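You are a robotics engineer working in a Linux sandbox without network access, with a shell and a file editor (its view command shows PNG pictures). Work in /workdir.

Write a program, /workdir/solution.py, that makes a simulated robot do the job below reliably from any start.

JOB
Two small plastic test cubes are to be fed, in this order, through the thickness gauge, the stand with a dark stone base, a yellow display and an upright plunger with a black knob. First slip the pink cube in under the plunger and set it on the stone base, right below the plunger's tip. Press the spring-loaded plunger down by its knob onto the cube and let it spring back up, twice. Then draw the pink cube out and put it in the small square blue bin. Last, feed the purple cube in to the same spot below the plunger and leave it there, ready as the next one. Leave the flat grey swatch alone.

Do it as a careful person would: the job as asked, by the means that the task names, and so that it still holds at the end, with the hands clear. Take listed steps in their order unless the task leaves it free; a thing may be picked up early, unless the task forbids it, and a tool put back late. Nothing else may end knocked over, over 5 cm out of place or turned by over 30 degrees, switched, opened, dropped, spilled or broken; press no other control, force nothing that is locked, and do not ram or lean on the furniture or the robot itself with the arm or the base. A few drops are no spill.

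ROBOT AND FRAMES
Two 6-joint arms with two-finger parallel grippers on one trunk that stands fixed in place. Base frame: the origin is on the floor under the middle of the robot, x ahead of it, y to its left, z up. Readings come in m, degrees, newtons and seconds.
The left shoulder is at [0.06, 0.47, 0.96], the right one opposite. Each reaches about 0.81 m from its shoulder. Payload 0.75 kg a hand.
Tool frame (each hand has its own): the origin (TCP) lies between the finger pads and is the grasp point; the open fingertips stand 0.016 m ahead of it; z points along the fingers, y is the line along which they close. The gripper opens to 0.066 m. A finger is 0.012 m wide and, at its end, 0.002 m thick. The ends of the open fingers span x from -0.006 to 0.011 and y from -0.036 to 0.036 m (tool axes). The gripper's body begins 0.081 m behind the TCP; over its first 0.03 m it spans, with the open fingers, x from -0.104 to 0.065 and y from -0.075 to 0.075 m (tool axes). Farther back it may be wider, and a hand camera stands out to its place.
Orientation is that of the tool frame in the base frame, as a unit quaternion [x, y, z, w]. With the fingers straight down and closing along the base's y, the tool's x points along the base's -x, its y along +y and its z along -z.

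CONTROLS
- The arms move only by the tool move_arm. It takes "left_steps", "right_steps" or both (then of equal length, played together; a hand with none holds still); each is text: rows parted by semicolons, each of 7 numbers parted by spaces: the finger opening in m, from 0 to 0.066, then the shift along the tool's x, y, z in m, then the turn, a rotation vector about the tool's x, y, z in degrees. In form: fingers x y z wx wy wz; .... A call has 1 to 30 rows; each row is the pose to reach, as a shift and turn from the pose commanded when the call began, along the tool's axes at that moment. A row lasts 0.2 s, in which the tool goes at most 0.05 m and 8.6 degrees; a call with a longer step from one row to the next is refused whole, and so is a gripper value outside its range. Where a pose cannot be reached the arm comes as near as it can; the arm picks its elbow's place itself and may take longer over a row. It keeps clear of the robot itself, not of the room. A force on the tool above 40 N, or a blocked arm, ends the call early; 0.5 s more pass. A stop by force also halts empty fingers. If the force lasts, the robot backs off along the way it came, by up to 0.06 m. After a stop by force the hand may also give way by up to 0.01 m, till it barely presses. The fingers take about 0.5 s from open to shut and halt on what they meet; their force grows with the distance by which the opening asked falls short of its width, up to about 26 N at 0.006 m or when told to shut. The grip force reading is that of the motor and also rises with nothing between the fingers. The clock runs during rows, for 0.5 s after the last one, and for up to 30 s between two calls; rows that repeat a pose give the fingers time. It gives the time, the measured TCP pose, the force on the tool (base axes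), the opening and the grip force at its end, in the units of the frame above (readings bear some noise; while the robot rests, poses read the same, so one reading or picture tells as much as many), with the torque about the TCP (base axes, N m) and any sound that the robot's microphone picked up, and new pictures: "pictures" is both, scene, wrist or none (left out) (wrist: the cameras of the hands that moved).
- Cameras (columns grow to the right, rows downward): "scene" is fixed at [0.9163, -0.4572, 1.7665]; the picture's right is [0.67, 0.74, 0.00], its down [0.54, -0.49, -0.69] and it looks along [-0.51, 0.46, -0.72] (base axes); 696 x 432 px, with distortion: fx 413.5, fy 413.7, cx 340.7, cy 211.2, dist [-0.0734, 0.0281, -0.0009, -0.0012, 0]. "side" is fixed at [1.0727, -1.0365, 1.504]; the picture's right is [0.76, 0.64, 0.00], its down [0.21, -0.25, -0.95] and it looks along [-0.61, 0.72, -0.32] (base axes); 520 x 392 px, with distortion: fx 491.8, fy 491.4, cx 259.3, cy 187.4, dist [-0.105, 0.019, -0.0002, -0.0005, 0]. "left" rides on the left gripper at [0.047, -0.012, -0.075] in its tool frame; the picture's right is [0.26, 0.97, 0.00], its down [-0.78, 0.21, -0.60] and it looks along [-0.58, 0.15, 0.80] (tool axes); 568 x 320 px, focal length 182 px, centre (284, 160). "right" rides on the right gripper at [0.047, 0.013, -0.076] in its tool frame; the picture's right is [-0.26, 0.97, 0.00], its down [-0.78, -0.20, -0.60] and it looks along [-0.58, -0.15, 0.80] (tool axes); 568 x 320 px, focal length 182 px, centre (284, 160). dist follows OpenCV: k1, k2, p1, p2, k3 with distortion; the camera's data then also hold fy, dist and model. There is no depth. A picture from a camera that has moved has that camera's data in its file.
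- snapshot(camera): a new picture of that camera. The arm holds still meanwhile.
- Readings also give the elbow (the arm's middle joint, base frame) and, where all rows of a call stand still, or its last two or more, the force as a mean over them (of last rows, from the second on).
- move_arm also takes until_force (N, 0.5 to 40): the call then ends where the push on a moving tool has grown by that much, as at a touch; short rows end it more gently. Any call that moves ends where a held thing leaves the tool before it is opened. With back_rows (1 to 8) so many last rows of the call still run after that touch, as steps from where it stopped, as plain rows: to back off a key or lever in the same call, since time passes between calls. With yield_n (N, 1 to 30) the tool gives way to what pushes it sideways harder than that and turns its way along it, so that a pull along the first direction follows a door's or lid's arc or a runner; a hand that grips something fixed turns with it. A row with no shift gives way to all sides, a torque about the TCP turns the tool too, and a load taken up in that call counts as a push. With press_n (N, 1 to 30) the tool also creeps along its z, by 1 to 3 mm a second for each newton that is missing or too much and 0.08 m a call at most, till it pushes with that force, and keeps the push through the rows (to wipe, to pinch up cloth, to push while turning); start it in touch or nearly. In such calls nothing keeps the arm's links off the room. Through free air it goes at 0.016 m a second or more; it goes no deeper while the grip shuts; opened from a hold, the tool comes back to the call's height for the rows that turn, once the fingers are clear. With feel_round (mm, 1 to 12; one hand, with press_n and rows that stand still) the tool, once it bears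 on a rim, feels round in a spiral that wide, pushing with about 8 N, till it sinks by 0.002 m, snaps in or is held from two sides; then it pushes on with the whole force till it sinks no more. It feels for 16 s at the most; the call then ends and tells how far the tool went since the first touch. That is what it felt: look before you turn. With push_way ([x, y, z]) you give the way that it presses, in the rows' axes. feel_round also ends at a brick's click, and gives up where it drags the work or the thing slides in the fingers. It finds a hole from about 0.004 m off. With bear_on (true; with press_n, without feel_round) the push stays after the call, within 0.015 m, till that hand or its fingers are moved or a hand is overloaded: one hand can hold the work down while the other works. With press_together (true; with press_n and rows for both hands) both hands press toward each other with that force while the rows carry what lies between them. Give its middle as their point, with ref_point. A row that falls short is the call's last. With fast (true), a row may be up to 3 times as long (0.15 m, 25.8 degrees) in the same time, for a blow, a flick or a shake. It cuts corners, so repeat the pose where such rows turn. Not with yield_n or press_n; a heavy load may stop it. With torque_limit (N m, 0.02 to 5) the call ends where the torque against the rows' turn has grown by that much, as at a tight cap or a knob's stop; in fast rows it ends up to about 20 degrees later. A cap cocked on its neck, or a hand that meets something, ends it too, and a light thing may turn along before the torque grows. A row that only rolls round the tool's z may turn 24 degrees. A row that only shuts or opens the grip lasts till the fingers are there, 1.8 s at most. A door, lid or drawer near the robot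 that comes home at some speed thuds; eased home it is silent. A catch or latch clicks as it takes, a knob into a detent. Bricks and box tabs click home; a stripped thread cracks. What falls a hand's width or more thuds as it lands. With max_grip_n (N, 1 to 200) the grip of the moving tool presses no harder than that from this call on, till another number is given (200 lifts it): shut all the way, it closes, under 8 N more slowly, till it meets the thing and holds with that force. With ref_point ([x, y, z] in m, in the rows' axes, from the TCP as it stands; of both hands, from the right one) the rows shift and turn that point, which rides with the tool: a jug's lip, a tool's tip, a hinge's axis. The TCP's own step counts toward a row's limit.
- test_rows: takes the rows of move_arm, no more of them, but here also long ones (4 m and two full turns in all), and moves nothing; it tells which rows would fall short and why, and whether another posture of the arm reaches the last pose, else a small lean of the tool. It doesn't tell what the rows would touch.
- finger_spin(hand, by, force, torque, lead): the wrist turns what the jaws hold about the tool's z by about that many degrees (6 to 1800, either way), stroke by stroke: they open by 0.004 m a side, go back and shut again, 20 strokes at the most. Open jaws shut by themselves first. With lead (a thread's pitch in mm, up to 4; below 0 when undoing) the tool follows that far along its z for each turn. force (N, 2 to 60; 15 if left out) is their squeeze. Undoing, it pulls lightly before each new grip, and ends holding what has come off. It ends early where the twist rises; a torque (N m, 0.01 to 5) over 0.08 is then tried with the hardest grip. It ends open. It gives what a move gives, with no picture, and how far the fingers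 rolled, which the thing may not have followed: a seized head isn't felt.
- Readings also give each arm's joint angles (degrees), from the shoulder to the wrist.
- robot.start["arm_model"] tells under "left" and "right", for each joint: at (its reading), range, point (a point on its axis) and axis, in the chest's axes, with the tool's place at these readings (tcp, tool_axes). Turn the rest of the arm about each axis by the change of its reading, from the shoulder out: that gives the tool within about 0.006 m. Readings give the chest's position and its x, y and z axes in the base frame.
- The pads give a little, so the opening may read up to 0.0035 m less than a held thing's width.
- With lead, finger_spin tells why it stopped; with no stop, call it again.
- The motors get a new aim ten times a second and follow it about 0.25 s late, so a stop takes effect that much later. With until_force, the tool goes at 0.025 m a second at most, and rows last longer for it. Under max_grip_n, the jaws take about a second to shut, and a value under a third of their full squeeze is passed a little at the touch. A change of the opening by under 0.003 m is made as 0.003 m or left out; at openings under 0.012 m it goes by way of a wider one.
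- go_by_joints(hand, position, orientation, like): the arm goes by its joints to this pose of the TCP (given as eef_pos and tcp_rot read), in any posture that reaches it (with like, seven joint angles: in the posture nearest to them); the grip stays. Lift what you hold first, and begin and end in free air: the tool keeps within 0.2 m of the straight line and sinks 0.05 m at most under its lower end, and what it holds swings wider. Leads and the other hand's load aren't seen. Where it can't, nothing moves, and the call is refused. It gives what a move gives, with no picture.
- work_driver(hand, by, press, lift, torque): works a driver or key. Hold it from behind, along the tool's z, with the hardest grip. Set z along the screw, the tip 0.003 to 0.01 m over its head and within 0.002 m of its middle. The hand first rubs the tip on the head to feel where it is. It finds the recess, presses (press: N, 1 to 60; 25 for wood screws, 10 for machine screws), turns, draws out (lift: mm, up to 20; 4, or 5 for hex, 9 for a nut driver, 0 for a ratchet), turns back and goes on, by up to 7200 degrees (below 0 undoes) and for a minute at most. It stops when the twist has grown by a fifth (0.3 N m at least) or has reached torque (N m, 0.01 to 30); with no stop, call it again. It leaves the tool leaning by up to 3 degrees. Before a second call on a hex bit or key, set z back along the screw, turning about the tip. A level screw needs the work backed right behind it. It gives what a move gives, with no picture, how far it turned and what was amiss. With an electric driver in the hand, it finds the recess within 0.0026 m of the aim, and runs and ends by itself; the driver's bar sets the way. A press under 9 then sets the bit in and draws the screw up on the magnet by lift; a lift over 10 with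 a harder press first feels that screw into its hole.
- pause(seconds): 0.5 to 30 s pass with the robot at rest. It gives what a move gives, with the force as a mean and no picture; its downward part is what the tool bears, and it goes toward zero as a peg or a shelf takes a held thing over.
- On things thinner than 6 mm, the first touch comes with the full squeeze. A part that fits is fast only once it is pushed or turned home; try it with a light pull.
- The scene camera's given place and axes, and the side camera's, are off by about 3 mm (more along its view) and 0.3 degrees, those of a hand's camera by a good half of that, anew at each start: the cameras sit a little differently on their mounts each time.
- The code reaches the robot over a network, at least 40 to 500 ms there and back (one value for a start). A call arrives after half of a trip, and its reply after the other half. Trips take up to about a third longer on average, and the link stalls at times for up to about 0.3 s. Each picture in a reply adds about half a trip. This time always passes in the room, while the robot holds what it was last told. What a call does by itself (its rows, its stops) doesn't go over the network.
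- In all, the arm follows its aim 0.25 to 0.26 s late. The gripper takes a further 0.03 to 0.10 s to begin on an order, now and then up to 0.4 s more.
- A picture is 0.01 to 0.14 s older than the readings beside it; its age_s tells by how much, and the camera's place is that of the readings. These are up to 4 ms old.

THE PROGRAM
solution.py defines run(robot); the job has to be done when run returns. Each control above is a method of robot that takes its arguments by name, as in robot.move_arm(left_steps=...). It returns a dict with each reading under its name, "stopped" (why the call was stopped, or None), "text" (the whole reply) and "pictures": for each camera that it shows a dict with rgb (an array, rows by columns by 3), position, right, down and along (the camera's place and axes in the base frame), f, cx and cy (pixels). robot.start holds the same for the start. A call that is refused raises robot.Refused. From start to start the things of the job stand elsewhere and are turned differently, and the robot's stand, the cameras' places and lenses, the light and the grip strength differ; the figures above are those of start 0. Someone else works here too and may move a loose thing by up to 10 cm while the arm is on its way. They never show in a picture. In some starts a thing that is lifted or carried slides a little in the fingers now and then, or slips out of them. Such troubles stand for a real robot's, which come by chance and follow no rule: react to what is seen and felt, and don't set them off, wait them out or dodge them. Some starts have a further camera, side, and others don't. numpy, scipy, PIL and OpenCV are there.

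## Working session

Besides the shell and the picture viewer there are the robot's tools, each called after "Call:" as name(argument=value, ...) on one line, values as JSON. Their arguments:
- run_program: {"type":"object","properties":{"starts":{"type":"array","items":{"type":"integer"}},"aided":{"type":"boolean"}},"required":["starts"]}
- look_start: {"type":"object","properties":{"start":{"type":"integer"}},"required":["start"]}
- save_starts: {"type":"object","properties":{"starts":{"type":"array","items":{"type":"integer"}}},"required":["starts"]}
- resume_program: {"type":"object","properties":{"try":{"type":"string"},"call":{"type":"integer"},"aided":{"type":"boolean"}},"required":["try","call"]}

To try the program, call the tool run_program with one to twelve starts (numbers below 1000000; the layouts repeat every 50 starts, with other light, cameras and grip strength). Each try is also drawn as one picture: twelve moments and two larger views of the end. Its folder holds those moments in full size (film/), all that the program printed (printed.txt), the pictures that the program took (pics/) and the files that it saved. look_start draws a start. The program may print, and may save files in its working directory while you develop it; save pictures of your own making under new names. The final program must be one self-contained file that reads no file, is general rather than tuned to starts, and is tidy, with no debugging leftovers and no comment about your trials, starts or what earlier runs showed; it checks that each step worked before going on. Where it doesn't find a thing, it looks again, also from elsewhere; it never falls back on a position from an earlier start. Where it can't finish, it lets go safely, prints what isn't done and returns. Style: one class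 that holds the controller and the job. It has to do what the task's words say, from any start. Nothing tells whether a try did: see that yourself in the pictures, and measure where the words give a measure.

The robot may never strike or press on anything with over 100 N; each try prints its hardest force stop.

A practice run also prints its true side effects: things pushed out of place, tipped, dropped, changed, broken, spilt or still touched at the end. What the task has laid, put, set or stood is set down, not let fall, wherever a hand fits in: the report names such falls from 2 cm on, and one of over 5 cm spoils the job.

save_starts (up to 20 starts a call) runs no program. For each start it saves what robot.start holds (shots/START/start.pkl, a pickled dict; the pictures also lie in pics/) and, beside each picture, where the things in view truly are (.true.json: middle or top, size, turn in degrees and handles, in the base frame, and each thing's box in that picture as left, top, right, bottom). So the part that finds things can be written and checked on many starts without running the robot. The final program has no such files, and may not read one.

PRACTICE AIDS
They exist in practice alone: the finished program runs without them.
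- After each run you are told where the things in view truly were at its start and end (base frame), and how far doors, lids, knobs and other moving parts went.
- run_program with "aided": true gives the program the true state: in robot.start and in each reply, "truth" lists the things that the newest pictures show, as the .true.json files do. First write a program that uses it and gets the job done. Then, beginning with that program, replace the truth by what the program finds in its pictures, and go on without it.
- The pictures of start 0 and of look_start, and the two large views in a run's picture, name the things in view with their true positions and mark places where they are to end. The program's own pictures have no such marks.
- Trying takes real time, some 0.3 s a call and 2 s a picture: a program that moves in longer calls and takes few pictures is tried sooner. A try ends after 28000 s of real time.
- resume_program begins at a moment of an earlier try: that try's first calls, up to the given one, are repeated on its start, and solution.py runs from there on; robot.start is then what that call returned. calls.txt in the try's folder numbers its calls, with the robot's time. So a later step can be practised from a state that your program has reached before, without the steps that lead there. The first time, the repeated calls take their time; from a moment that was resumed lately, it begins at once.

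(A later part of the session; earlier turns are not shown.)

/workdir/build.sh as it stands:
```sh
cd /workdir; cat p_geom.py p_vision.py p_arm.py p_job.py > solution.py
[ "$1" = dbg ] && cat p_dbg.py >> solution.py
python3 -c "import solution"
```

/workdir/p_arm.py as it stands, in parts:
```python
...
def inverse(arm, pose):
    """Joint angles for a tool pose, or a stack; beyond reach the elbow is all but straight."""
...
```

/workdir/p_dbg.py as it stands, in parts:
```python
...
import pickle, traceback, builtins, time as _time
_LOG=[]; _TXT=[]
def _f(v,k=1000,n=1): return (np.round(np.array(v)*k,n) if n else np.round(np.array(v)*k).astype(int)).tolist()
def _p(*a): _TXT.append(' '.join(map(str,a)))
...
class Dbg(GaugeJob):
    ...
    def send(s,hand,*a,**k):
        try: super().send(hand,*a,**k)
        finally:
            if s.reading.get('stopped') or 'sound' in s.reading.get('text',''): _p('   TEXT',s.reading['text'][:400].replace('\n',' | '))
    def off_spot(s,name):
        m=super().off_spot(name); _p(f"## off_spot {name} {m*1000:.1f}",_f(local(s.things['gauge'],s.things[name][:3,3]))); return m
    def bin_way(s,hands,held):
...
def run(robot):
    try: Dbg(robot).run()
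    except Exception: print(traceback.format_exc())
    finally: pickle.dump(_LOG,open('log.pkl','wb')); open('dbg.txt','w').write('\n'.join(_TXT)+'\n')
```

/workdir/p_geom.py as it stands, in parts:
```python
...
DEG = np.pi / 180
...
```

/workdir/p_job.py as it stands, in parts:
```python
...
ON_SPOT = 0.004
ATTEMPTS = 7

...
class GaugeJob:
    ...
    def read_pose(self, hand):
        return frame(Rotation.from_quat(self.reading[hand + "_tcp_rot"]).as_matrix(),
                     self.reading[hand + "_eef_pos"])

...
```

Call:
run_program(starts=[100,101,102,103,104,105,106,107,108,109])

```text
start 100: the program ran to its end; ended at 231 s after 146 calls; force stops 0; side effects: none; picture: runs/016_start100/film.png
truly, at the start (base frame, m): calibration cube middle [0.37, -0.021, 0.87], turned -5.0 degrees; thickness gauge anvil top [0.515, -0.007, 0.891], turned -90.0 degrees; thickness gauge plunger middle [0.511, -0.007, 1.077], slid to -0.0 (shut 0.0, open 0.055); printed tray middle [0.595, -0.211, 0.882], turned 13.0 degrees; calibration cube middle [0.379, -0.112, 0.87], turned -157.0 degrees
truly, at the end (base frame, m): calibration cube middle [0.596, -0.211, 0.874], turned 23.0 degrees; thickness gauge anvil top [0.515, -0.007, 0.891], turned -90.0 degrees; thickness gauge plunger middle [0.511, -0.007, 1.077], slid to -0.0 (shut 0.0, open 0.055); printed tray middle [0.594, -0.212, 0.882], turned 14.0 degrees; calibration cube middle [0.514, -0.007, 0.901], turned 171.0 degrees
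truly, parts that move: thickness gauge plunger slides from 0 (shut) to 55 (open) mm: -0 at the start, -0 to 35.6 on the way, -0 at the end; filament dryer start button slides from 0 (shut) to 5 (open) mm: -0 at the start, -0 to -0 on the way, -0 at the end; dryer heat dial turns from 0 (shut) to 120 (open) degrees: 0 at the start, 0 to 0 on the way, 0 at the end; thickness gauge zero button slides from 0 (shut) to 5 (open) mm: -0 at the start, -0 to -0 on the way, -0 at the end; filament dryer lid turns from 0 (shut) to 100 (open) degrees: -0 at the start, -0 to -0 on the way, -0 at the end; ultrasonic timer dial turns from 0 (shut) to 60 (open) degrees: 0 at the start, 0 to 0 on the way, 0 at the end; ultrasonic cleaner start button slides from 0 (shut) to 5 (open) mm: -0 at the start, -0 to -0 on the way, -0 at the end

start 101: the program ran to its end; ended at 221 s after 141 calls; force stops 0; side effects: none; picture: runs/016_start101/film.png
truly, at the start (base frame, m): calibration cube middle [0.362, -0.109, 0.87], turned 11.0 degrees; thickness gauge anvil top [0.469, 0.059, 0.891], turned -45.0 degrees; thickness gauge plunger middle [0.466, 0.056, 1.077], slid to -0.0 (shut 0.0, open 0.055); printed tray middle [0.65, 0.023, 0.882], turned 173.0 degrees; calibration cube middle [0.392, -0.048, 0.87], turned -113.0 degrees; cable clip middle [0.423, 0.541, 1.346], turned 8.0 degrees; filament dryer lid middle [0.48, 0.438, 1.008], turned to -0.0 degrees (shut 0.0, open 100.0); cable clip middle [0.471, 0.542, 1.346], turned -18.0 degrees; hardware cabinet clips drawer middle [0.45, 0.588, 1.353], slid to 0.0 (shut 0.0, open 0.129); calibration cube middle [0.531, 0.535, 1.349], turned 3.0 degrees; filament dryer middle [0.48, 0.44, 0.907],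 turned 0.0 degrees; dryer heat dial middle [0.398, 0.296, 0.9], turned to 0.0 degrees (shut 0.0, open 120.0); hardware cabinet belts drawer middle [0.45, 0.588, 1.425], slid to 0.0 (shut 0.0, open 0.129); calibration cube middle [0.563, 0.537, 1.349], turned -6.0 degrees; filament dryer start button middle [0.468, 0.304, 0.905], slid to -0.0 (shut 0.0, open 0.005); hardware cabinet cubes drawer middle [0.565, 0.588, 1.353], slid to 0.0 (shut 0.0, open 0.129)
truly, at the end (base frame, m): calibration cube middle [0.64, 0.03, 0.874], turned 47.0 degrees; thickness gauge anvil top [0.469, 0.059, 0.891], turned -45.0 degrees; thickness gauge plunger middle [0.466, 0.056, 1.077], slid to -0.0 (shut 0.0, open 0.055); printed tray middle [0.65, 0.023, 0.882], turned 173.0 degrees; calibration cube middle [0.468, 0.06, 0.901], turned -55.0 degrees; cable clip middle [0.423, 0.541, 1.346], turned 8.0 degrees; filament dryer lid middle [0.48, 0.438, 1.008], turned to -0.0 degrees (shut 0.0, open 100.0); cable clip middle [0.471, 0.542, 1.346], turned -18.0 degrees; hardware cabinet clips drawer middle [0.45, 0.588, 1.353], slid to 0.0 (shut 0.0, open 0.129); calibration cube middle [0.531, 0.535, 1.349], turned 3.0 degrees; filament dryer middle [0.48, 0.44, 0.907], turned 0.0 degrees; dryer heat dial middle [0.398, 0.296, 0.9], turned to 0.0 degrees (shut 0.0, open 120.0); hardware cabinet belts drawer middle [0.45, 0.588, 1.425], slid to 0.0 (shut 0.0, open 0.129); calibration cube middle [0.563, 0.537, 1.349], turned -6.0 degrees; filament dryer start button middle [0.468, 0.304, 0.905], slid to -0.0 (shut 0.0, open 0.005); hardware cabinet cubes drawer middle [0.565, 0.588, 1.353], slid to 0.0 (shut 0.0, open 0.129)
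truly, parts that move: thickness gauge plunger slides from 0 (shut) to 55 (open) mm: -0 at the start, -0 to 35.6 on the way, -0 at the end; filament dryer lid turns from 0 (shut) to 100 (open) degrees: -0 at the start, -0 to -0 on the way, -0 at the end; hardware cabinet clips drawer slides from 0 (shut) to 129 (open) mm: 0 at the start, 0 to 0 on the way, 0 at the end; dryer heat dial turns from 0 (shut) to 120 (open) degrees: 0 at the start, 0 to 0 on the way, 0 at the end; hardware cabinet belts drawer slides from 0 (shut) to 129 (open) mm: 0 at the start, 0 to 0 on the way, 0 at the end; filament dryer start button slides from 0 (shut) to 5 (open) mm: -0 at the start, -0 to -0 on the way, -0 at the end; hardware cabinet cubes drawer slides from 0 (shut) to 129 (open) mm: 0 at the start, 0 to 0 on the way, 0 at the end; thickness gauge zero button slides from 0 (shut) to 5 (open) mm: -0 at the start, -0 to -0 on the way, -0 at the end

start 102: the program ran to its end; ended at 254 s after 136 calls; force stops 0; side effects: none; picture: runs/016_start102/film.png
truly, at the start (base frame, m): calibration cube middle [0.349, 0.023, 0.87], turned 25.0 degrees; thickness gauge anvil top [0.469, 0.059, 0.891], turned -45.0 degrees; thickness gauge plunger middle [0.466, 0.056, 1.077], slid to -0.0 (shut 0.0, open 0.055); printed tray middle [0.57, -0.065, 0.882], turned 90.0 degrees; calibration cube middle [0.381, -0.079, 0.87], turned -150.0 degrees; cable clip middle [0.423, 0.541, 1.346], turned 8.0 degrees; filament dryer lid middle [0.48, 0.438, 1.008], turned to -0.0 degrees (shut 0.0, open 100.0); cable clip middle [0.425, 0.585, 1.346], turned 9.0 degrees; cable clip middle [0.471, 0.542, 1.346], turned -18.0 degrees; hardware cabinet clips drawer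 middle [0.45, 0.588, 1.353], slid to 0.0 (shut 0.0, open 0.129); calibration cube middle [0.531, 0.535, 1.349], turned 3.0 degrees; filament dryer middle [0.48, 0.44, 0.907], turned 0.0 degrees; hardware cabinet belts drawer middle [0.45, 0.588, 1.425], slid to 0.0 (shut 0.0, open 0.129); dryer heat dial middle [0.398, 0.296, 0.9], turned to 0.0 degrees (shut 0.0, open 120.0); calibration cube middle [0.563, 0.537, 1.349], turned -6.0 degrees; filament dryer start button middle [0.468, 0.304, 0.905], slid to -0.0 (shut 0.0, open 0.005)
truly, at the end (base frame, m): calibration cube middle [0.469, 0.06, 0.902], turned 36.0 degrees; thickness gauge anvil top [0.471, 0.059, 0.892], turned -45.0 degrees; thickness gauge plunger middle [0.475, 0.054, 1.077], slid to -0.0 (shut 0.0, open 0.055); printed tray middle [0.57, -0.065, 0.882], turned 90.0 degrees; calibration cube middle [0.381, -0.079, 0.87], turned -150.0 degrees; cable clip middle [0.423, 0.541, 1.346], turned 8.0 degrees; filament dryer lid middle [0.48, 0.438, 1.008], turned to -0.0 degrees (shut 0.0, open 100.0); cable clip middle [0.425, 0.585, 1.346], turned 9.0 degrees; cable clip middle [0.471, 0.542, 1.346], turned -18.0 degrees; hardware cabinet clips drawer middle [0.45, 0.588, 1.353], slid to 0.0 (shut 0.0, open 0.129); calibration cube middle [0.531, 0.535, 1.349], turned 3.0 degrees; filament dryer middle [0.48, 0.44, 0.907], turned 0.0 degrees; hardware cabinet belts drawer middle [0.45, 0.588, 1.425], slid to 0.0 (shut 0.0, open 0.129); dryer heat dial middle [0.398, 0.296, 0.9], turned to 0.0 degrees (shut 0.0, open 120.0); calibration cube middle [0.563, 0.537, 1.349], turned -6.0 degrees; filament dryer start button middle [0.468, 0.304, 0.905], slid to -0.0 (shut 0.0, open 0.005)
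truly, parts that move: thickness gauge plunger slides from 0 (shut) to 55 (open) mm: -0 at the start, -0 to 15.3 on the way, -0 at the end; filament dryer lid turns from 0 (shut) to 100 (open) degrees: -0 at the start, -0 to -0 on the way, -0 at the end; hardware cabinet clips drawer slides from 0 (shut) to 129 (open) mm: 0 at the start, 0 to 0 on the way, 0 at the end; hardware cabinet belts drawer slides from 0 (shut) to 129 (open) mm: 0 at the start, 0 to 0 on the way, 0 at the end; dryer heat dial turns from 0 (shut) to 120 (open) degrees: 0 at the start, 0 to 0 on the way, 0 at the end; filament dryer start button slides from 0 (shut) to 5 (open) mm: -0 at the start, -0 to -0 on the way, -0 at the end; thickness gauge zero button slides from 0 (shut) to 5 (open) mm: -0 at the start, -0 to -0 on the way, -0 at the end
press the plunger once: the right hand stays 27 mm off its aim
press the plunger once: the right hand stays 25 mm off its aim
press the plunger once: the right hand stays 25 mm off its aim
press the plunger once: the right hand stays 25 mm off its aim
press the plunger once: the right hand stays 29 mm off its aim
press the plunger once: the right hand stays 25 mm off its aim
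press the plunger once: the right hand stays 26 mm off its aim
not done: press the plunger once
not done: press the plunger a second time
not done: put the pink cube in the bin
not done: set the purple cube under the plunger

start 103: the program ran to its end; ended at 266 s after 150 calls; force stops 0; side effects: none; picture: runs/016_start103/film.png
truly, at the start (base frame, m): calibration cube middle [0.351, -0.021, 0.87], turned -34.0 degrees; thickness gauge anvil top [0.515, -0.007, 0.891], turned -90.0 degrees; thickness gauge plunger middle [0.511, -0.007, 1.077], slid to -0.0 (shut 0.0, open 0.055); printed tray middle [0.6, -0.182, 0.882], turned 99.0 degrees; calibration cube middle [0.373, -0.054, 0.87], turned -107.0 degrees
truly, at the end (base frame, m): calibration cube middle [0.598, -0.183, 0.874], turned 15.0 degrees; thickness gauge anvil top [0.515, -0.007, 0.891], turned -90.0 degrees; thickness gauge plunger middle [0.511, -0.007, 1.077], slid to -0.0 (shut 0.0, open 0.055); printed tray middle [0.6, -0.182, 0.882], turned 99.0 degrees; calibration cube middle [0.514, -0.008, 0.901], turned -91.0 degrees; colour swatch middle [0.488, 0.148, 0.862], turned 45.0 degrees
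truly, parts that move: thickness gauge plunger slides from 0 (shut) to 55 (open) mm: -0 at the start, -0 to 35.6 on the way, -0 at the end; thickness gauge zero button slides from 0 (shut) to 5 (open) mm: -0 at the start, -0 to -0 on the way, -0 at the end; dryer heat dial turns from 0 (shut) to 120 (open) degrees: 0 at the start, 0 to 0 on the way, 0 at the end; filament dryer start button slides from 0 (shut) to 5 (open) mm: -0 at the start, -0 to -0 on the way, -0 at the end; filament dryer lid turns from 0 (shut) to 100 (open) degrees: -0 at the start, -0 to -0 on the way, -0 at the end; ultrasonic timer dial turns from 0 (shut) to 60 (open) degrees: 0 at the start, 0 to 0 on the way, 0 at the end; ultrasonic cleaner start button slides from 0 (shut) to 5 (open) mm: -0 at the start, -0 to -0 on the way, -0 at the end

start 104: the program ran to its end; ended at 221 s after 135 calls; force stops 0; side effects: none; picture: runs/016_start104/film.png
truly, at the start (base frame, m): calibration cube middle [0.387, 0.009, 0.87], turned -21.0 degrees; thickness gauge anvil top [0.469, 0.109, 0.891], turned -45.0 degrees; thickness gauge plunger middle [0.466, 0.106, 1.077], slid to -0.0 (shut 0.0, open 0.055); printed tray middle [0.644, 0.064, 0.882], turned 148.0 degrees; calibration cube middle [0.455, -0.041, 0.87], turned -9.0 degrees; filament dryer lid middle [0.48, 0.488, 1.008], turned to -0.0 degrees (shut 0.0, open 100.0); cable clip middle [0.423, 0.591, 1.346], turned 8.0 degrees; cable clip middle [0.425, 0.635, 1.346], turned 9.0 degrees; cable clip middle [0.471, 0.592, 1.346], turned -18.0 degrees; hardware cabinet clips drawer middle [0.45, 0.638, 1.353], slid to 0.0 (shut 0.0, open 0.129); dryer heat dial middle [0.398, 0.346, 0.9], turned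 to 0.0 degrees (shut 0.0, open 120.0); filament dryer middle [0.48, 0.49, 0.907], turned 0.0 degrees; calibration cube middle [0.531, 0.585, 1.349], turned 3.0 degrees; filament dryer start button middle [0.468, 0.354, 0.905], slid to -0.0 (shut 0.0, open 0.005); calibration cube middle [0.563, 0.587, 1.349], turned -6.0 degrees; hardware cabinet belts drawer middle [0.45, 0.638, 1.425], slid to 0.0 (shut 0.0, open 0.129)
truly, at the end (base frame, m): calibration cube middle [0.653, 0.088, 0.874], turned 51.0 degrees; thickness gauge anvil top [0.469, 0.109, 0.891], turned -45.0 degrees; thickness gauge plunger middle [0.466, 0.106, 1.077], slid to -0.0 (shut 0.0, open 0.055); printed tray middle [0.644, 0.064, 0.882], turned 148.0 degrees; calibration cube middle [0.468, 0.11, 0.901], turned 31.0 degrees; filament dryer lid middle [0.48, 0.488, 1.008], turned to -0.0 degrees (shut 0.0, open 100.0); dryer heat dial middle [0.398, 0.346, 0.9], turned to 0.0 degrees (shut 0.0, open 120.0); cable clip middle [0.423, 0.591, 1.346], turned 8.0 degrees; filament dryer start button middle [0.468, 0.354, 0.905], slid to -0.0 (shut 0.0, open 0.005); cable clip middle [0.471, 0.592, 1.346], turned -18.0 degrees; filament dryer middle [0.48, 0.49, 0.907], turned 0.0 degrees; cable clip middle [0.425, 0.635, 1.346], turned 9.0 degrees; hardware cabinet clips drawer middle [0.45, 0.638, 1.353], slid to 0.0 (shut 0.0, open 0.129); colour swatch middle [0.34, 0.2, 0.862], turned 90.0 degrees; shop rag middle [0.441, 0.255, 0.863], its own corners [[0.506, 0.19, 0.861], [0.507, 0.197, 0.862], [0.503, 0.196, 0.862], [0.496, 0.192, 0.863]], 26% lying open; calibration cube middle [0.531, 0.585, 1.349], turned 3.0 degrees
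truly, parts that move: thickness gauge plunger slides from 0 (shut) to 55 (open) mm: -0 at the start, -0 to 35.7 on the way, -0 at the end; filament dryer lid turns from 0 (shut) to 100 (open) degrees: -0 at the start, -0 to -0 on the way, -0 at the end; hardware cabinet clips drawer slides from 0 (shut) to 129 (open) mm: 0 at the start, 0 to 0 on the way, 0 at the end; dryer heat dial turns from 0 (shut) to 120 (open) degrees: 0 at the start, 0 to 0 on the way, 0 at the end; filament dryer start button slides from 0 (shut) to 5 (open) mm: -0 at the start, -0 to -0 on the way, -0 at the end; hardware cabinet belts drawer slides from 0 (shut) to 129 (open) mm: 0 at the start, 0 to 0 on the way, 0 at the end; thickness gauge zero button slides from 0 (shut) to 5 (open) mm: -0 at the start, -0 to -0 on the way, -0 at the end; ultrasonic timer dial turns from 0 (shut) to 60 (open) degrees: 0 at the start, 0 to 0 on the way, 0 at the end

start 105: the program ran to its end; ended at 280 s after 151 calls; force stops 0; side effects: none; picture: runs/016_start105/film.png
truly, at the start (base frame, m): calibration cube middle [0.368, -0.061, 0.87], turned -101.0 degrees; thickness gauge anvil top [0.469, 0.059, 0.891], turned -45.0 degrees; thickness gauge plunger middle [0.466, 0.056, 1.077], slid to -0.0 (shut 0.0, open 0.055); printed tray middle [0.645, 0.017, 0.882], turned -66.0 degrees; calibration cube middle [0.454, -0.093, 0.87], turned 54.0 degrees; cable clip middle [0.423, 0.541, 1.346], turned 8.0 degrees; filament dryer lid middle [0.48, 0.438, 1.008], turned to -0.0 degrees (shut 0.0, open 100.0); cable clip middle [0.471, 0.542, 1.346], turned -18.0 degrees; hardware cabinet clips drawer middle [0.45, 0.588, 1.353], slid to 0.0 (shut 0.0, open 0.129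); calibration cube middle [0.531, 0.535, 1.349], turned 3.0 degrees; filament dryer middle [0.48, 0.44, 0.907], turned 0.0 degrees; dryer heat dial middle [0.398, 0.296, 0.9], turned to 0.0 degrees (shut 0.0, open 120.0); hardware cabinet belts drawer middle [0.45, 0.588, 1.425], slid to 0.0 (shut 0.0, open 0.129); calibration cube middle [0.563, 0.537, 1.349], turned -6.0 degrees; filament dryer start button middle [0.468, 0.304, 0.905], slid to -0.0 (shut 0.0, open 0.005); hardware cabinet cubes drawer middle [0.565, 0.588, 1.353], slid to 0.0 (shut 0.0, open 0.129)
truly, at the end (base frame, m): calibration cube middle [0.656, 0.046, 0.874], turned 17.0 degrees; thickness gauge anvil top [0.469, 0.059, 0.891], turned -45.0 degrees; thickness gauge plunger middle [0.466, 0.056, 1.077], slid to -0.0 (shut 0.0, open 0.055); printed tray middle [0.645, 0.017, 0.882], turned -66.0 degrees; calibration cube middle [0.469, 0.059, 0.901], turned 120.0 degrees; filament dryer lid middle [0.48, 0.438, 1.008], turned to -0.0 degrees (shut 0.0, open 100.0); cable clip middle [0.423, 0.541, 1.346], turned 8.0 degrees; cable clip middle [0.471, 0.542, 1.346], turned -18.0 degrees; hardware cabinet clips drawer middle [0.45, 0.588, 1.353], slid to 0.0 (shut 0.0, open 0.129); calibration cube middle [0.531, 0.535, 1.349], turned 3.0 degrees; filament dryer middle [0.48, 0.44, 0.907], turned 0.0 degrees; dryer heat dial middle [0.398, 0.296, 0.9], turned to 0.0 degrees (shut 0.0, open 120.0); hardware cabinet belts drawer middle [0.45, 0.588, 1.425], slid to 0.0 (shut 0.0, open 0.129); calibration cube middle [0.563, 0.537, 1.349], turned -6.0 degrees; filament dryer start button middle [0.468, 0.304, 0.905], slid to -0.0 (shut 0.0, open 0.005); hardware cabinet cubes drawer middle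 [0.565, 0.588, 1.353], slid to 0.0 (shut 0.0, open 0.129)
truly, parts that move: thickness gauge plunger slides from 0 (shut) to 55 (open) mm: -0 at the start, -0 to 35.6 on the way, -0 at the end; filament dryer lid turns from 0 (shut) to 100 (open) degrees: -0 at the start, -0 to -0 on the way, -0 at the end; hardware cabinet clips drawer slides from 0 (shut) to 129 (open) mm: 0 at the start, 0 to 0 on the way, 0 at the end; dryer heat dial turns from 0 (shut) to 120 (open) degrees: 0 at the start, 0 to 0 on the way, 0 at the end; hardware cabinet belts drawer slides from 0 (shut) to 129 (open) mm: 0 at the start, 0 to 0 on the way, 0 at the end; filament dryer start button slides from 0 (shut) to 5 (open) mm: -0 at the start, -0 to -0 on the way, -0 at the end; hardware cabinet cubes drawer slides from 0 (shut) to 129 (open) mm: 0 at the start, 0 to 0 on the way, 0 at the end; thickness gauge zero button slides from 0 (shut) to 5 (open) mm: -0 at the start, -0 to -0 on the way, -0 at the end

start 106: the program ran to its end; ended at 225 s after 152 calls; force stops 0; side effects: none; picture: runs/016_start106/film.png
truly, at the start (base frame, m): calibration cube middle [0.366, 0.013, 0.87], turned -124.0 degrees; thickness gauge anvil top [0.515, -0.007, 0.891], turned -90.0 degrees; thickness gauge plunger middle [0.511, -0.007, 1.077], slid to -0.0 (shut 0.0, open 0.055); printed tray middle [0.604, -0.215, 0.882], turned -19.0 degrees; calibration cube middle [0.371, -0.049, 0.87], turned 66.0 degrees
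truly, at the end (base frame, m): calibration cube middle [0.6, -0.216, 0.874], turned -115.0 degrees; thickness gauge anvil top [0.515, -0.007, 0.891], turned -90.0 degrees; thickness gauge plunger middle [0.511, -0.007, 1.077], slid to -0.0 (shut 0.0, open 0.055); printed tray middle [0.603, -0.214, 0.882], turned -19.0 degrees; calibration cube middle [0.515, -0.007, 0.901], turned 90.0 degrees; colour swatch middle [0.488, 0.148, 0.862], turned 45.0 degrees
truly, parts that move: thickness gauge plunger slides from 0 (shut) to 55 (open) mm: -0 at the start, -0 to 35.6 on the way, -0 at the end; thickness gauge zero button slides from 0 (shut) to 5 (open) mm: -0 at the start, -0 to -0 on the way, -0 at the end; dryer heat dial turns from 0 (shut) to 120 (open) degrees: 0 at the start, 0 to 0 on the way, 0 at the end; filament dryer start button slides from 0 (shut) to 5 (open) mm: -0 at the start, -0 to -0 on the way, -0 at the end; filament dryer lid turns from 0 (shut) to 100 (open) degrees: -0 at the start, -0 to -0 on the way, -0 at the end; ultrasonic timer dial turns from 0 (shut) to 60 (open) degrees: 0 at the start, 0 to 0 on the way, 0 at the end; ultrasonic cleaner start button slides from 0 (shut) to 5 (open) mm: -0 at the start, -0 to -0 on the way, -0 at the end

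start 107: the program ran to its end; ended at 276 s after 153 calls; force stops 0; side effects: none; picture: runs/016_start107/film.png
truly, at the start (base frame, m): calibration cube middle [0.431, 0.193, 0.87], turned -145.0 degrees; thickness gauge anvil top [0.515, 0.134, 0.891], turned -90.0 degrees; thickness gauge plunger middle [0.511, 0.134, 1.077], slid to -0.0 (shut 0.0, open 0.055); printed tray middle [0.595, -0.034, 0.882], turned -35.0 degrees; calibration cube middle [0.396, 0.085, 0.87], turned 141.0 degrees; colour swatch middle [0.488, 0.29, 0.862], turned 45.0 degrees; thickness gauge zero button middle [0.473, 0.134, 1.012], slid to -0.0 (shut 0.0, open 0.005); dryer heat dial middle [0.632, 0.352, 0.9], turned to 0.0 degrees (shut 0.0, open 120.0)
truly, at the end (base frame, m): calibration cube middle [0.598, -0.027, 0.874], turned 50.0 degrees; thickness gauge anvil top [0.515, 0.134, 0.891], turned -90.0 degrees; thickness gauge plunger middle [0.511, 0.134, 1.077], slid to -0.0 (shut 0.0, open 0.055); printed tray middle [0.595, -0.034, 0.882], turned -35.0 degrees; calibration cube middle [0.52, 0.138, 0.901], turned 126.0 degrees; thickness gauge zero button middle [0.473, 0.134, 1.012], slid to -0.0 (shut 0.0, open 0.005); colour swatch middle [0.488, 0.29, 0.862], turned 45.0 degrees; thickness gauge middle [0.533, 0.134, 0.972], turned -90.0 degrees; dryer heat dial middle [0.632, 0.352, 0.9], turned to 0.0 degrees (shut 0.0, open 120.0)
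truly, parts that move: thickness gauge plunger slides from 0 (shut) to 55 (open) mm: -0 at the start, -0 to 35.7 on the way, -0 at the end; thickness gauge zero button slides from 0 (shut) to 5 (open) mm: -0 at the start, -0 to -0 on the way, -0 at the end; dryer heat dial turns from 0 (shut) to 120 (open) degrees: 0 at the start, 0 to 0 on the way, 0 at the end; filament dryer start button slides from 0 (shut) to 5 (open) mm: -0 at the start, -0 to -0 on the way, -0 at the end; filament dryer lid turns from 0 (shut) to 100 (open) degrees: -0 at the start, -0 to -0 on the way, -0 at the end; ultrasonic timer dial turns from 0 (shut) to 60 (open) degrees: 0 at the start, 0 to 0 on the way, 0 at the end; ultrasonic cleaner start button slides from 0 (shut) to 5 (open) mm: -0 at the start, -0 to -0 on the way, -0 at the end

start 108: the program ran to its end; ended at 209 s after 136 calls; force stops 0; side effects: none; picture: runs/016_start108/film.png
truly, at the start (base frame, m): calibration cube middle [0.415, 0.03, 0.87], turned 47.0 degrees; thickness gauge anvil top [0.515, -0.007, 0.891], turned -90.0 degrees; thickness gauge plunger middle [0.511, -0.007, 1.077], slid to -0.0 (shut 0.0, open 0.055); printed tray middle [0.629, -0.186, 0.882], turned 83.0 degrees; calibration cube middle [0.396, -0.037, 0.87], turned -94.0 degrees
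truly, at the end (base frame, m): calibration cube middle [0.614, -0.184, 0.874], turned -92.0 degrees; thickness gauge anvil top [0.515, -0.007, 0.891], turned -90.0 degrees; thickness gauge plunger middle [0.511, -0.007, 1.077], slid to -0.0 (shut 0.0, open 0.055); printed tray middle [0.629, -0.186, 0.882], turned 83.0 degrees; calibration cube middle [0.514, -0.007, 0.901], turned -90.0 degrees
truly, parts that move: thickness gauge plunger slides from 0 (shut) to 55 (open) mm: -0 at the start, -0 to 35.6 on the way, -0 at the end; thickness gauge zero button slides from 0 (shut) to 5 (open) mm: -0 at the start, -0 to -0 on the way, -0 at the end; filament dryer start button slides from 0 (shut) to 5 (open) mm: -0 at the start, -0 to -0 on the way, -0 at the end; dryer heat dial turns from 0 (shut) to 120 (open) degrees: 0 at the start, 0 to 0 on the way, 0 at the end; filament dryer lid turns from 0 (shut) to 100 (open) degrees: -0 at the start, -0 to -0 on the way, -0 at the end; ultrasonic timer dial turns from 0 (shut) to 60 (open) degrees: 0 at the start, 0 to 0 on the way, 0 at the end; ultrasonic cleaner start button slides from 0 (shut) to 5 (open) mm: -0 at the start, -0 to -0 on the way, -0 at the end

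start 109: the program ran to its end; ended at 218 s after 141 calls; force stops 0; side effects: none; picture: runs/016_start109/film.png
truly, at the start (base frame, m): calibration cube middle [0.408, 0.052, 0.87], turned 11.0 degrees; thickness gauge anvil top [0.515, -0.007, 0.891], turned -90.0 degrees; thickness gauge plunger middle [0.511, -0.007, 1.077], slid to -0.0 (shut 0.0, open 0.055); printed tray middle [0.566, -0.212, 0.882], turned 129.0 degrees; calibration cube middle [0.327, -0.057, 0.87], turned -133.0 degrees
truly, at the end (base frame, m): calibration cube middle [0.564, -0.212, 0.874], turned -15.0 degrees; thickness gauge anvil top [0.515, -0.007, 0.891], turned -90.0 degrees; thickness gauge plunger middle [0.511, -0.007, 1.077], slid to -0.0 (shut 0.0, open 0.055); printed tray middle [0.566, -0.212, 0.882], turned 129.0 degrees; calibration cube middle [0.514, -0.007, 0.901], turned 90.0 degrees
truly, parts that move: thickness gauge plunger slides from 0 (shut) to 55 (open) mm: -0 at the start, -0 to 35.6 on the way, -0 at the end; thickness gauge zero button slides from 0 (shut) to 5 (open) mm: -0 at the start, -0 to -0 on the way, -0 at the end; filament dryer start button slides from 0 (shut) to 5 (open) mm: -0 at the start, -0 to -0 on the way, -0 at the end; dryer heat dial turns from 0 (shut) to 120 (open) degrees: 0 at the start, 0 to 0 on the way, 0 at the end; filament dryer lid turns from 0 (shut) to 100 (open) degrees: -0 at the start, -0 to -0 on the way, -0 at the end; ultrasonic timer dial turns from 0 (shut) to 60 (open) degrees: 0 at the start, 0 to 0 on the way, 0 at the end
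```

```bash
cd /workdir && python3 sm.py 016 | cut -c1-200; grep -n -A60 '## done: set the pink' runs/016_start102/dbg.txt | cut -c1-200 | head -64
```

```text
016_start100 F23 ('r', '0.7') pi1.1 | pi1.1 | pi1.0 | | pu0.2 |
016_start101 F26 ('r', '39.4') pi0.3 | pi0.1 | pi0.1 | | pu1.5 |
016_start102 F27 ('r', '13.2') pi1.9 | pi1.6 <the right hand stays 27 mm off its aim@71> pi1.7 <the right hand stays 25 mm off its aim@95> pi1.7 <the right hand stays 25 mm off its aim@119> pi1.9 <the
016_start103 F26 ('r', '3.5') pi0.8 | pi1.0 | pi1.2 | | MOVED-purple[-12, 54, 0]@217 slide[2.0, -0.0, 1.0]/-1@238 pu0.3 |
016_start104 F34 ('l', '28.1') pi0.6 | pi0.7 | pi0.8 | | pu0.5 |
016_start105 F29 ('r', '39.5') pi1.7 | pi2.0 | pi2.3 | | pu0.9 |
016_start106 F31 ('r', '0.7') MOVED-pink[-34, -43, 0]@22 MOVED-pink[-10, -13, 0]@30 pi0.3 | pi0.3 | pi0.6 | | pu0.6 |
016_start107 F31 ('r', '12.4') pi1.7 | pi1.5 | pi1.4 | slide[7.0, 1.0, 0.0]/10@193 slide[-2.0, -1.0, 1.0]/-7@196 | pu3.2 |
016_start108 F27 ('r', '12.1') pi2.4 | pi3.2 | pi3.6 | | pu1.3 |
016_start109 F25 ('r', '5.3') pi0.5 | pi0.6 | pi0.7 | | pu1.5 |
37:## done: set the pink cube under the plunger
38-[65] look scene (0.2s) bin [573.4, -63.9, 860.0]/-0 pink [466.8, 62.2, 901.3]/38 purple [380.6, -78.3, 869.4]/31 
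39-[65] travel right [395, -44, 995] az 50 pitch 50 q [52, 13, 94, -3, 33, 4]
40-[68] look right (0.1s) bin [572.7, -63.5, 860.1]/-0 gauge [468.4, 61.7, 891.0]/45 pink [466.8, 62.4, 901.4]/37 err [-0.8, -0.2, -0.2, 2.3, 0.8, -1.6] [1.2, -1.0, -1.2]
41-## off_spot pink 1.6 [-0.3, 1.6, 10.5]
42-[68] travel right [414, 8, 1177] az 45 pitch 24 q [57, 11, 76, -23, 29, 26]
43-[71] look right (0.1s) gauge [468.4, 61.8, 891.0]/45 err [-0.8, -0.2, -0.3, 2.3, 0.9, -1.6] [0.8, -1.0, -1.3]
44-   glide [455.8, 50.4, 1167.1] miss [-9.4, -4.4, -17.7] F [-10.8, -18.1, -7.5] w 0.0
45-   glide [455.8, 50.4, 1167.1] miss [-6.0, -5.3, -21.9] F [-10.8, -18.5, -6.6] w 0.0
46-   glide [455.8, 50.4, 1167.1] miss [-10.1, -2.7, -26.3] F [-9.6, -15.7, -7.8] w 0.0
47-   glide [455.8, 50.4, 1167.1] miss [-7.0, -4.3, -22.0] F [-12.0, -17.6, -6.8] w 0.0
48-   glide [455.8, 50.4, 1167.1] miss [-7.1, -4.4, -24.4] F [-10.0, -16.6, -6.9] w 0.0
49-   glide [455.8, 50.4, 1167.1] miss [-7.8, -4.0, -25.7] F [-9.7, -15.3, -7.1] w 0.0
50-## press the plunger once: the right hand stays 27 mm off its aim
51-   glide [413.5, 8.1, 1177.1] miss [-4.6, -4.6, -24.6] F [11.2, 17.7, 4.5] w 0.0
52-[88] look scene (0.2s) bin [572.8, -63.8, 860.1]/-0 pink [466.8, 62.0, 901.4]/38 purple [380.8, -79.0, 869.3]/31 
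53-[88] travel right [395, -44, 995] az 50 pitch 50 q [52, 13, 94, -3, 33, 4]
54-[91] look right (0.1s) bin [573.1, -63.1, 860.0]/0 gauge [468.7, 62.1, 891.0]/45 pink [467.0, 62.8, 901.6]/37 err [-0.8, -0.1, -0.3, 2.3, 0.9, -1.6] [0.7, -1.0, -1.1]
55-## off_spot pink 1.7 [-0.4, 1.6, 10.6]
56-[91] travel right [428, -2, 1177] az 60 pitch 24 q [48, 11, 76, 22, 29, -25]
57-[95] look right (0.1s) gauge [469.0, 62.4, 891.0]/45 err [-0.9, -0.2, -0.4, 2.4, 0.9, -1.5] [0.4, -0.8, -1.1]
58-   glide [458.1, 49.6, 1167.2] miss [-11.6, -6.4, -11.8] F [-13.8, -16.3, -8.3] w 0.0
59-   glide [458.1, 49.6, 1167.2] miss [-6.2, -3.3, -21.6] F [-14.0, -15.6, -7.2] w 0.0
60-   glide [458.1, 49.6, 1167.2] miss [-6.4, -3.6, -26.6] F [-12.0, -13.4, -6.1] w 0.0
61-   glide [458.1, 49.6, 1167.2] miss [-6.4, -4.2, -24.7] F [-11.4, -12.8, -6.1] w 0.0
62-   glide [458.1, 49.6, 1167.2] miss [-5.5, -4.2, -22.8] F [-14.1, -16.8, -7.6] w 0.0
63-   glide [458.1, 49.6, 1167.2] miss [-6.2, -3.8, -23.6] F [-7.5, -9.6, -2.7] w 0.0
64-## press the plunger once: the right hand stays 25 mm off its aim
65-   glide [428.1, -2.4, 1177.2] miss [-7.4, -2.3, -23.9] F [13.6, 16.3, 4.7] w 0.0
66-[112] look scene (0.1s) bin [573.3, -63.3, 860.0]/-0 pink [467.2, 62.4, 901.6]/38 purple [381.6, -78.9, 869.2]/31 
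67-[112] travel right [395, -44, 995] az 50 pitch 50 q [52, 13, 94, -3, 33, 4]
68-[115] look right (0.1s) bin [573.6, -62.5, 859.9]/0 gauge [469.2, 62.6, 891.0]/45 pink [467.3, 63.0, 901.8]/37 err [-0.9, -0.1, -0.4, 2.4, 1.0, -1.6] [0.3, -0.8, -1.0]
69-## off_spot pink 1.7 [-0.7, 1.6, 10.8]
70-[115] travel right [410, 13, 1177] az 40 pitch 20 q [60, 11, 78, -43, 29, 47]
71-[119] look right (0.1s) gauge [469.2, 62.7, 891.0]/45 err [-0.8, -0.1, -0.4, 2.4, 0.9, -1.4] [0.1, -0.8, -1.0]
72-   glide [455.3, 51.3, 1166.5] miss [-8.4, -6.1, -13.9] F [-10.6, -17.9, -5.7] w 0.0
73-   glide [455.3, 51.3, 1166.5] miss [-6.2, -5.5, -23.5] F [-10.5, -16.8, -5.5] w 0.0
74-   glide [455.3, 51.3, 1166.5] miss [-4.4, -5.0, -22.4] F [-9.1, -18.2, -5.6] w 0.0
75-   glide [455.3, 51.3, 1166.5] miss [-4.7, -4.9, -23.0] F [-8.7, -17.8, -5.0] w 0.0
76-   glide [455.3, 51.3, 1166.5] miss [-5.7, -4.0, -27.4] F [-7.2, -13.2, -5.3] w 0.0
77-   glide [455.3, 51.3, 1166.5] miss [-5.2, -4.2, -24.0] F [-9.1, -16.9, -6.1] w 0.0
78-## press the plunger once: the right hand stays 25 mm off its aim
79-   glide [409.5, 12.9, 1176.5] miss [-4.0, -4.6, -23.2] F [9.0, 16.5, 0.3] w 0.0
80-[136] look scene (0.2s) bin [573.6, -62.9, 859.9]/-0 pink [467.3, 62.5, 901.8]/38 purple [382.1, -79.2, 869.2]/31 
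81-[136] travel right [395, -44, 996] az 50 pitch 50 q [52, 13, 94, -3, 33, 4]
82-[139] look right (0.1s) bin [573.8, -62.4, 859.9]/-0 gauge [469.3, 62.8, 891.1]/45 pink [467.2, 62.9, 902.0]/38 err [-0.8, -0.0, -0.4, 2.3, 1.0, -1.5] [-0.0, -0.9, -0.9]
83-## off_spot pink 1.9 [-1.1, 1.5, 11.0]
84-[139] travel right [439, -8, 1177] az 70 pitch 20 q [42, 13, 76, 51, 34, -55]
85-[143] look right (0.1s) gauge [469.6, 63.1, 891.0]/45 err [-0.9, -0.0, -0.5, 2.4, 0.9, -1.6] [-0.2, -0.8, -0.8]
86-   glide [459.8, 48.7, 1166.5] miss [-7.9, -4.6, -16.4] F [-13.9, -14.8, -3.7] w 0.0
87-   glide [459.8, 48.7, 1166.5] miss [-8.8, -2.4, -23.0] F [-14.2, -14.0, -4.6] w 0.0
88-   glide [459.8, 48.7, 1166.5] miss [-8.6, -1.1, -21.2] F [-15.0, -14.4, -5.2] w 0.0
89-   glide [459.8, 48.7, 1166.5] miss [-8.7, -1.6, -23.6] F [-14.0, -13.7, -5.1] w 0.0
90-   glide [459.8, 48.7, 1166.5] miss [-7.8, -2.5, -23.7] F [-14.3, -12.7, -5.3] w 0.0
91-   glide [459.8, 48.7, 1166.5] miss [-7.6, -2.5, -23.6] F [-13.1, -12.9, -6.1] w 0.0
92-## press the plunger once: the right hand stays 25 mm off its aim
93-   glide [439.3, -7.6, 1176.5] miss [-4.3, -2.2, -23.2] F [15.3, 14.7, 4.0] w 0.0
94-[160] look scene (0.1s) bin [573.9, -62.6, 859.9]/-0 pink [467.4, 62.6, 902.0]/38 purple [382.6, -79.4, 869.1]/31 
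95-[160] travel right [395, -44, 996] az 50 pitch 50 q [52, 13, 94, -3, 33, 4]
96-[164] look right (0.2s) bin [574.2, -61.9, 859.9]/0 gauge [469.7, 63.3, 891.0]/45 pink [467.3, 63.1, 902.2]/38 err [-0.9, 0.0, -0.5, 2.4, 1.0, -1.7] [-0.3, -0.7, -0.8]
97-## off_spot pink 2.1 [-1.4, 1.5, 11.2]
```

View /workdir/runs/016_start102/film.png

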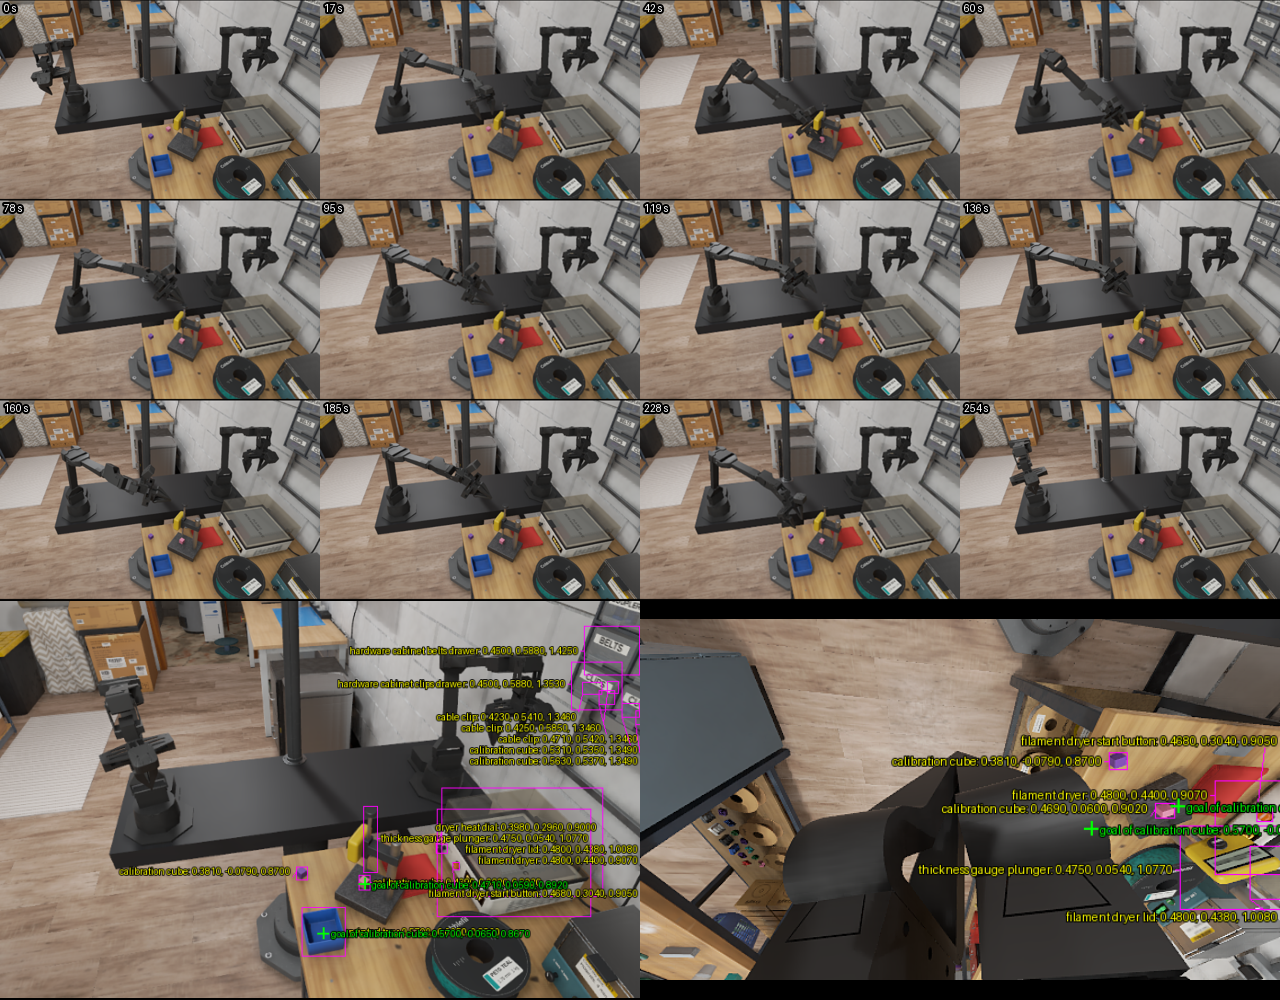

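```bash
cd /workdir && ls runs/016_start102; sed -n 28,40p runs/016_start102/calls.txt | cut -c1-260; sed -n 1,37p runs/016_start102/dbg.txt | grep -E 'glide|push|travel' | cut -c1-160; cat w/ffall.txt
```

```text
calls.txt
dbg.txt
film
film.png
log.pkl
pics
printed.txt
solution.py
28 47.6 s move_arm
29 48.9 s move_arm
30 50.1 s move_arm
31 51.3 s move_arm
32 52.4 s move_arm
33 53.6 s move_arm
34 54.8 s move_arm
35 56.4 s move_arm
36 60.4 s move_arm
37 65.4 s move_arm
38 65.7 s snapshot
39 66.2 s snapshot
40 67.9 s move_arm
[0] travel right [400, -48, 1012] az 50 pitch 58 q [51, 16, 84, -1, 48, 2]
[9] travel right [453, -59, 1005] az 80 pitch 50 q [38, 23, 78, 33, 53, -57]
[12] travel right [361, 4, 1005] az 20 pitch 50 q [67, 23, 78, -35, 55, 61]
[20] travel right [297, 0, 933] az 26 pitch 39 q [76, 21, 102, -66, 41, 97]
   glide [326.3, 15.0, 899.7] miss [-0.5, -3.3, -3.0] F [-4.7, -13.9, 3.9] w 0.042
   glide [326.3, 15.0, 899.7] miss [-0.5, 0.2, -0.3] F [-2.8, -14.8, 1.9] w 0.042
   glide [344.0, 23.5, 879.7] miss [-0.6, 0.2, 0.5] F [-6.6, -14.9, 4.6] w 0.042
   glide [344.0, 24.8, 909.9] miss [0.4, 1.1, 2.4] F [1.2, 1.9, -10.4] w 0.019
[33] travel right [381, 0, 933] az 35 pitch 22 q [65, 25, 107, -119, 32, 136]
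   glide [429.6, 35.0, 927.5] miss [1.3, -1.5, -2.0] F [-8.9, -13.3, 3.0] w 0.0187
   glide [461.8, 57.4, 922.8] miss [-1.4, -1.6, 0.5] F [-10.2, -14.9, 5.1] w 0.0187
   glide [461.8, 57.4, 922.8] miss [-0.3, -0.1, -1.5] F [-10.0, -14.5, 4.1] w 0.0187
   glide [461.4, 56.9, 920.0] miss [-1.5, -0.6, -5.1] F [-0.1, 3.7, 5.2] w 0.0187
   glide [461.4, 56.9, 920.0] miss [2.2, 1.0, 2.2] F [-1.7, -3.4, -5.7] w 0.0187
   glide [461.4, 56.9, 920.0] miss [0.8, 0.7, -1.1] F [8.5, 16.1, -9.0] w 0.0187
   glide [461.4, 56.9, 916.0] miss [-1.4, 1.7, -1.0] F [0.8, -2.6, 6.5] w 0.0187
   push at [459.8, 58.8, 914.9] miss [-1.5, 1.8, 2.9] F [2.0, 3.9, 6.9]
   push at [459.9, 58.7, 914.8] miss [-1.5, 1.8, 2.9] F [0.7, 3.3, 5.8]
   push at [459.9, 58.6, 914.8] miss [-1.5, 1.7, 3.0] F [4.0, 10.7, 7.0]
   push at [460.1, 58.3, 914.9] miss [-1.3, 1.3, 3.0] F [0.2, 2.5, 7.5]
   push at [460.3, 57.9, 914.8] miss [-1.1, 1.0, 3.0] F [-0.8, 2.9, 11.8]
   glide [380.5, 0.6, 934.5] miss [-0.4, -6.0, -3.6] F [7.2, 14.0, -7.9] w 0.0418
[60] travel right [394, -44, 995] az 50 pitch 50 q [53, 13, 94, -3, 32, 4]
slip: ok 50 of 50
```

```bash
cd /workdir && python3 - <<'EOF'
s=open('p_dbg.py').read()
s=s.replace("""        finally:
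            if s.reading.get('stopped')""","""        finally:
            arm=s.arms[hand]; _p('      q',_f(inverse(arm,s.read_pose(hand)),1/DEG),'lag',_f(arm.aim-inverse(arm,s.read_pose(hand)),1/DEG),'rise',''.join('-+'[int(r)] for r in arm.rising),'J',s.reading[hand+'_joint angles'])
            _TEXTS.append(s.reading['text'])
            if s.reading.get('stopped')""").replace("_LOG=[];","_LOG=[]; _TEXTS=[];").replace("finally: pickle.dump(","finally: open('texts.txt','w').write('\\n=====\\n'.join(_TEXTS)); pickle.dump(")
open('p_dbg.py','w').write(s)
EOF
sed -i 's/^ATTEMPTS = 7/ATTEMPTS = 2/' p_job.py; sh build.sh dbg; sed -i 's/^ATTEMPTS = 2/ATTEMPTS = 7/' p_job.py
```

```text
(no output)
```

Call:
run_program(starts=[102])

```text
start 102: the program ran to its end; ended at 241 s after 149 calls; force stops 0; side effects: none; picture: runs/017_start102/film.png
truly, at the start (base frame, m): calibration cube middle [0.349, 0.023, 0.87], turned 25.0 degrees; thickness gauge anvil top [0.469, 0.059, 0.891], turned -45.0 degrees; thickness gauge plunger middle [0.466, 0.056, 1.077], slid to -0.0 (shut 0.0, open 0.055); printed tray middle [0.57, -0.065, 0.882], turned 90.0 degrees; calibration cube middle [0.381, -0.079, 0.87], turned -150.0 degrees; cable clip middle [0.423, 0.541, 1.346], turned 8.0 degrees; filament dryer lid middle [0.48, 0.438, 1.008], turned to -0.0 degrees (shut 0.0, open 100.0); cable clip middle [0.425, 0.585, 1.346], turned 9.0 degrees; cable clip middle [0.471, 0.542, 1.346], turned -18.0 degrees; hardware cabinet clips drawer middle [0.45, 0.588, 1.353], slid to 0.0 (shut 0.0, open 0.129); calibration cube middle [0.531, 0.535, 1.349], turned 3.0 degrees; filament dryer middle [0.48, 0.44, 0.907], turned 0.0 degrees; hardware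 cabinet belts drawer middle [0.45, 0.588, 1.425], slid to 0.0 (shut 0.0, open 0.129); dryer heat dial middle [0.398, 0.296, 0.9], turned to 0.0 degrees (shut 0.0, open 120.0); calibration cube middle [0.563, 0.537, 1.349], turned -6.0 degrees; filament dryer start button middle [0.468, 0.304, 0.905], slid to -0.0 (shut 0.0, open 0.005)
truly, at the end (base frame, m): calibration cube middle [0.58, -0.066, 0.874], turned -5.0 degrees; thickness gauge anvil top [0.469, 0.059, 0.891], turned -45.0 degrees; thickness gauge plunger middle [0.466, 0.056, 1.077], slid to -0.0 (shut 0.0, open 0.055); printed tray middle [0.57, -0.065, 0.882], turned 90.0 degrees; calibration cube middle [0.471, 0.06, 0.901], turned 161.0 degrees; cable clip middle [0.423, 0.541, 1.346], turned 8.0 degrees; filament dryer lid middle [0.48, 0.438, 1.008], turned to -0.0 degrees (shut 0.0, open 100.0); cable clip middle [0.425, 0.585, 1.346], turned 9.0 degrees; cable clip middle [0.471, 0.542, 1.346], turned -18.0 degrees; hardware cabinet clips drawer middle [0.45, 0.588, 1.353], slid to 0.0 (shut 0.0, open 0.129); calibration cube middle [0.531, 0.535, 1.349], turned 3.0 degrees; filament dryer middle [0.48, 0.44, 0.907], turned 0.0 degrees; hardware cabinet belts drawer middle [0.45, 0.588, 1.425], slid to 0.0 (shut 0.0, open 0.129); dryer heat dial middle [0.398, 0.296, 0.9], turned to 0.0 degrees (shut 0.0, open 120.0); calibration cube middle [0.563, 0.537, 1.349], turned -6.0 degrees; filament dryer start button middle [0.468, 0.304, 0.905], slid to -0.0 (shut 0.0, open 0.005)
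truly, parts that move: thickness gauge plunger slides from 0 (shut) to 55 (open) mm: -0 at the start, -0 to 35.6 on the way, -0 at the end; filament dryer lid turns from 0 (shut) to 100 (open) degrees: -0 at the start, -0 to -0 on the way, -0 at the end; hardware cabinet clips drawer slides from 0 (shut) to 129 (open) mm: 0 at the start, 0 to 0 on the way, 0 at the end; hardware cabinet belts drawer slides from 0 (shut) to 129 (open) mm: 0 at the start, 0 to 0 on the way, 0 at the end; dryer heat dial turns from 0 (shut) to 120 (open) degrees: 0 at the start, 0 to 0 on the way, 0 at the end; filament dryer start button slides from 0 (shut) to 5 (open) mm: -0 at the start, -0 to -0 on the way, -0 at the end; thickness gauge zero button slides from 0 (shut) to 5 (open) mm: -0 at the start, -0 to -0 on the way, -0 at the end
```

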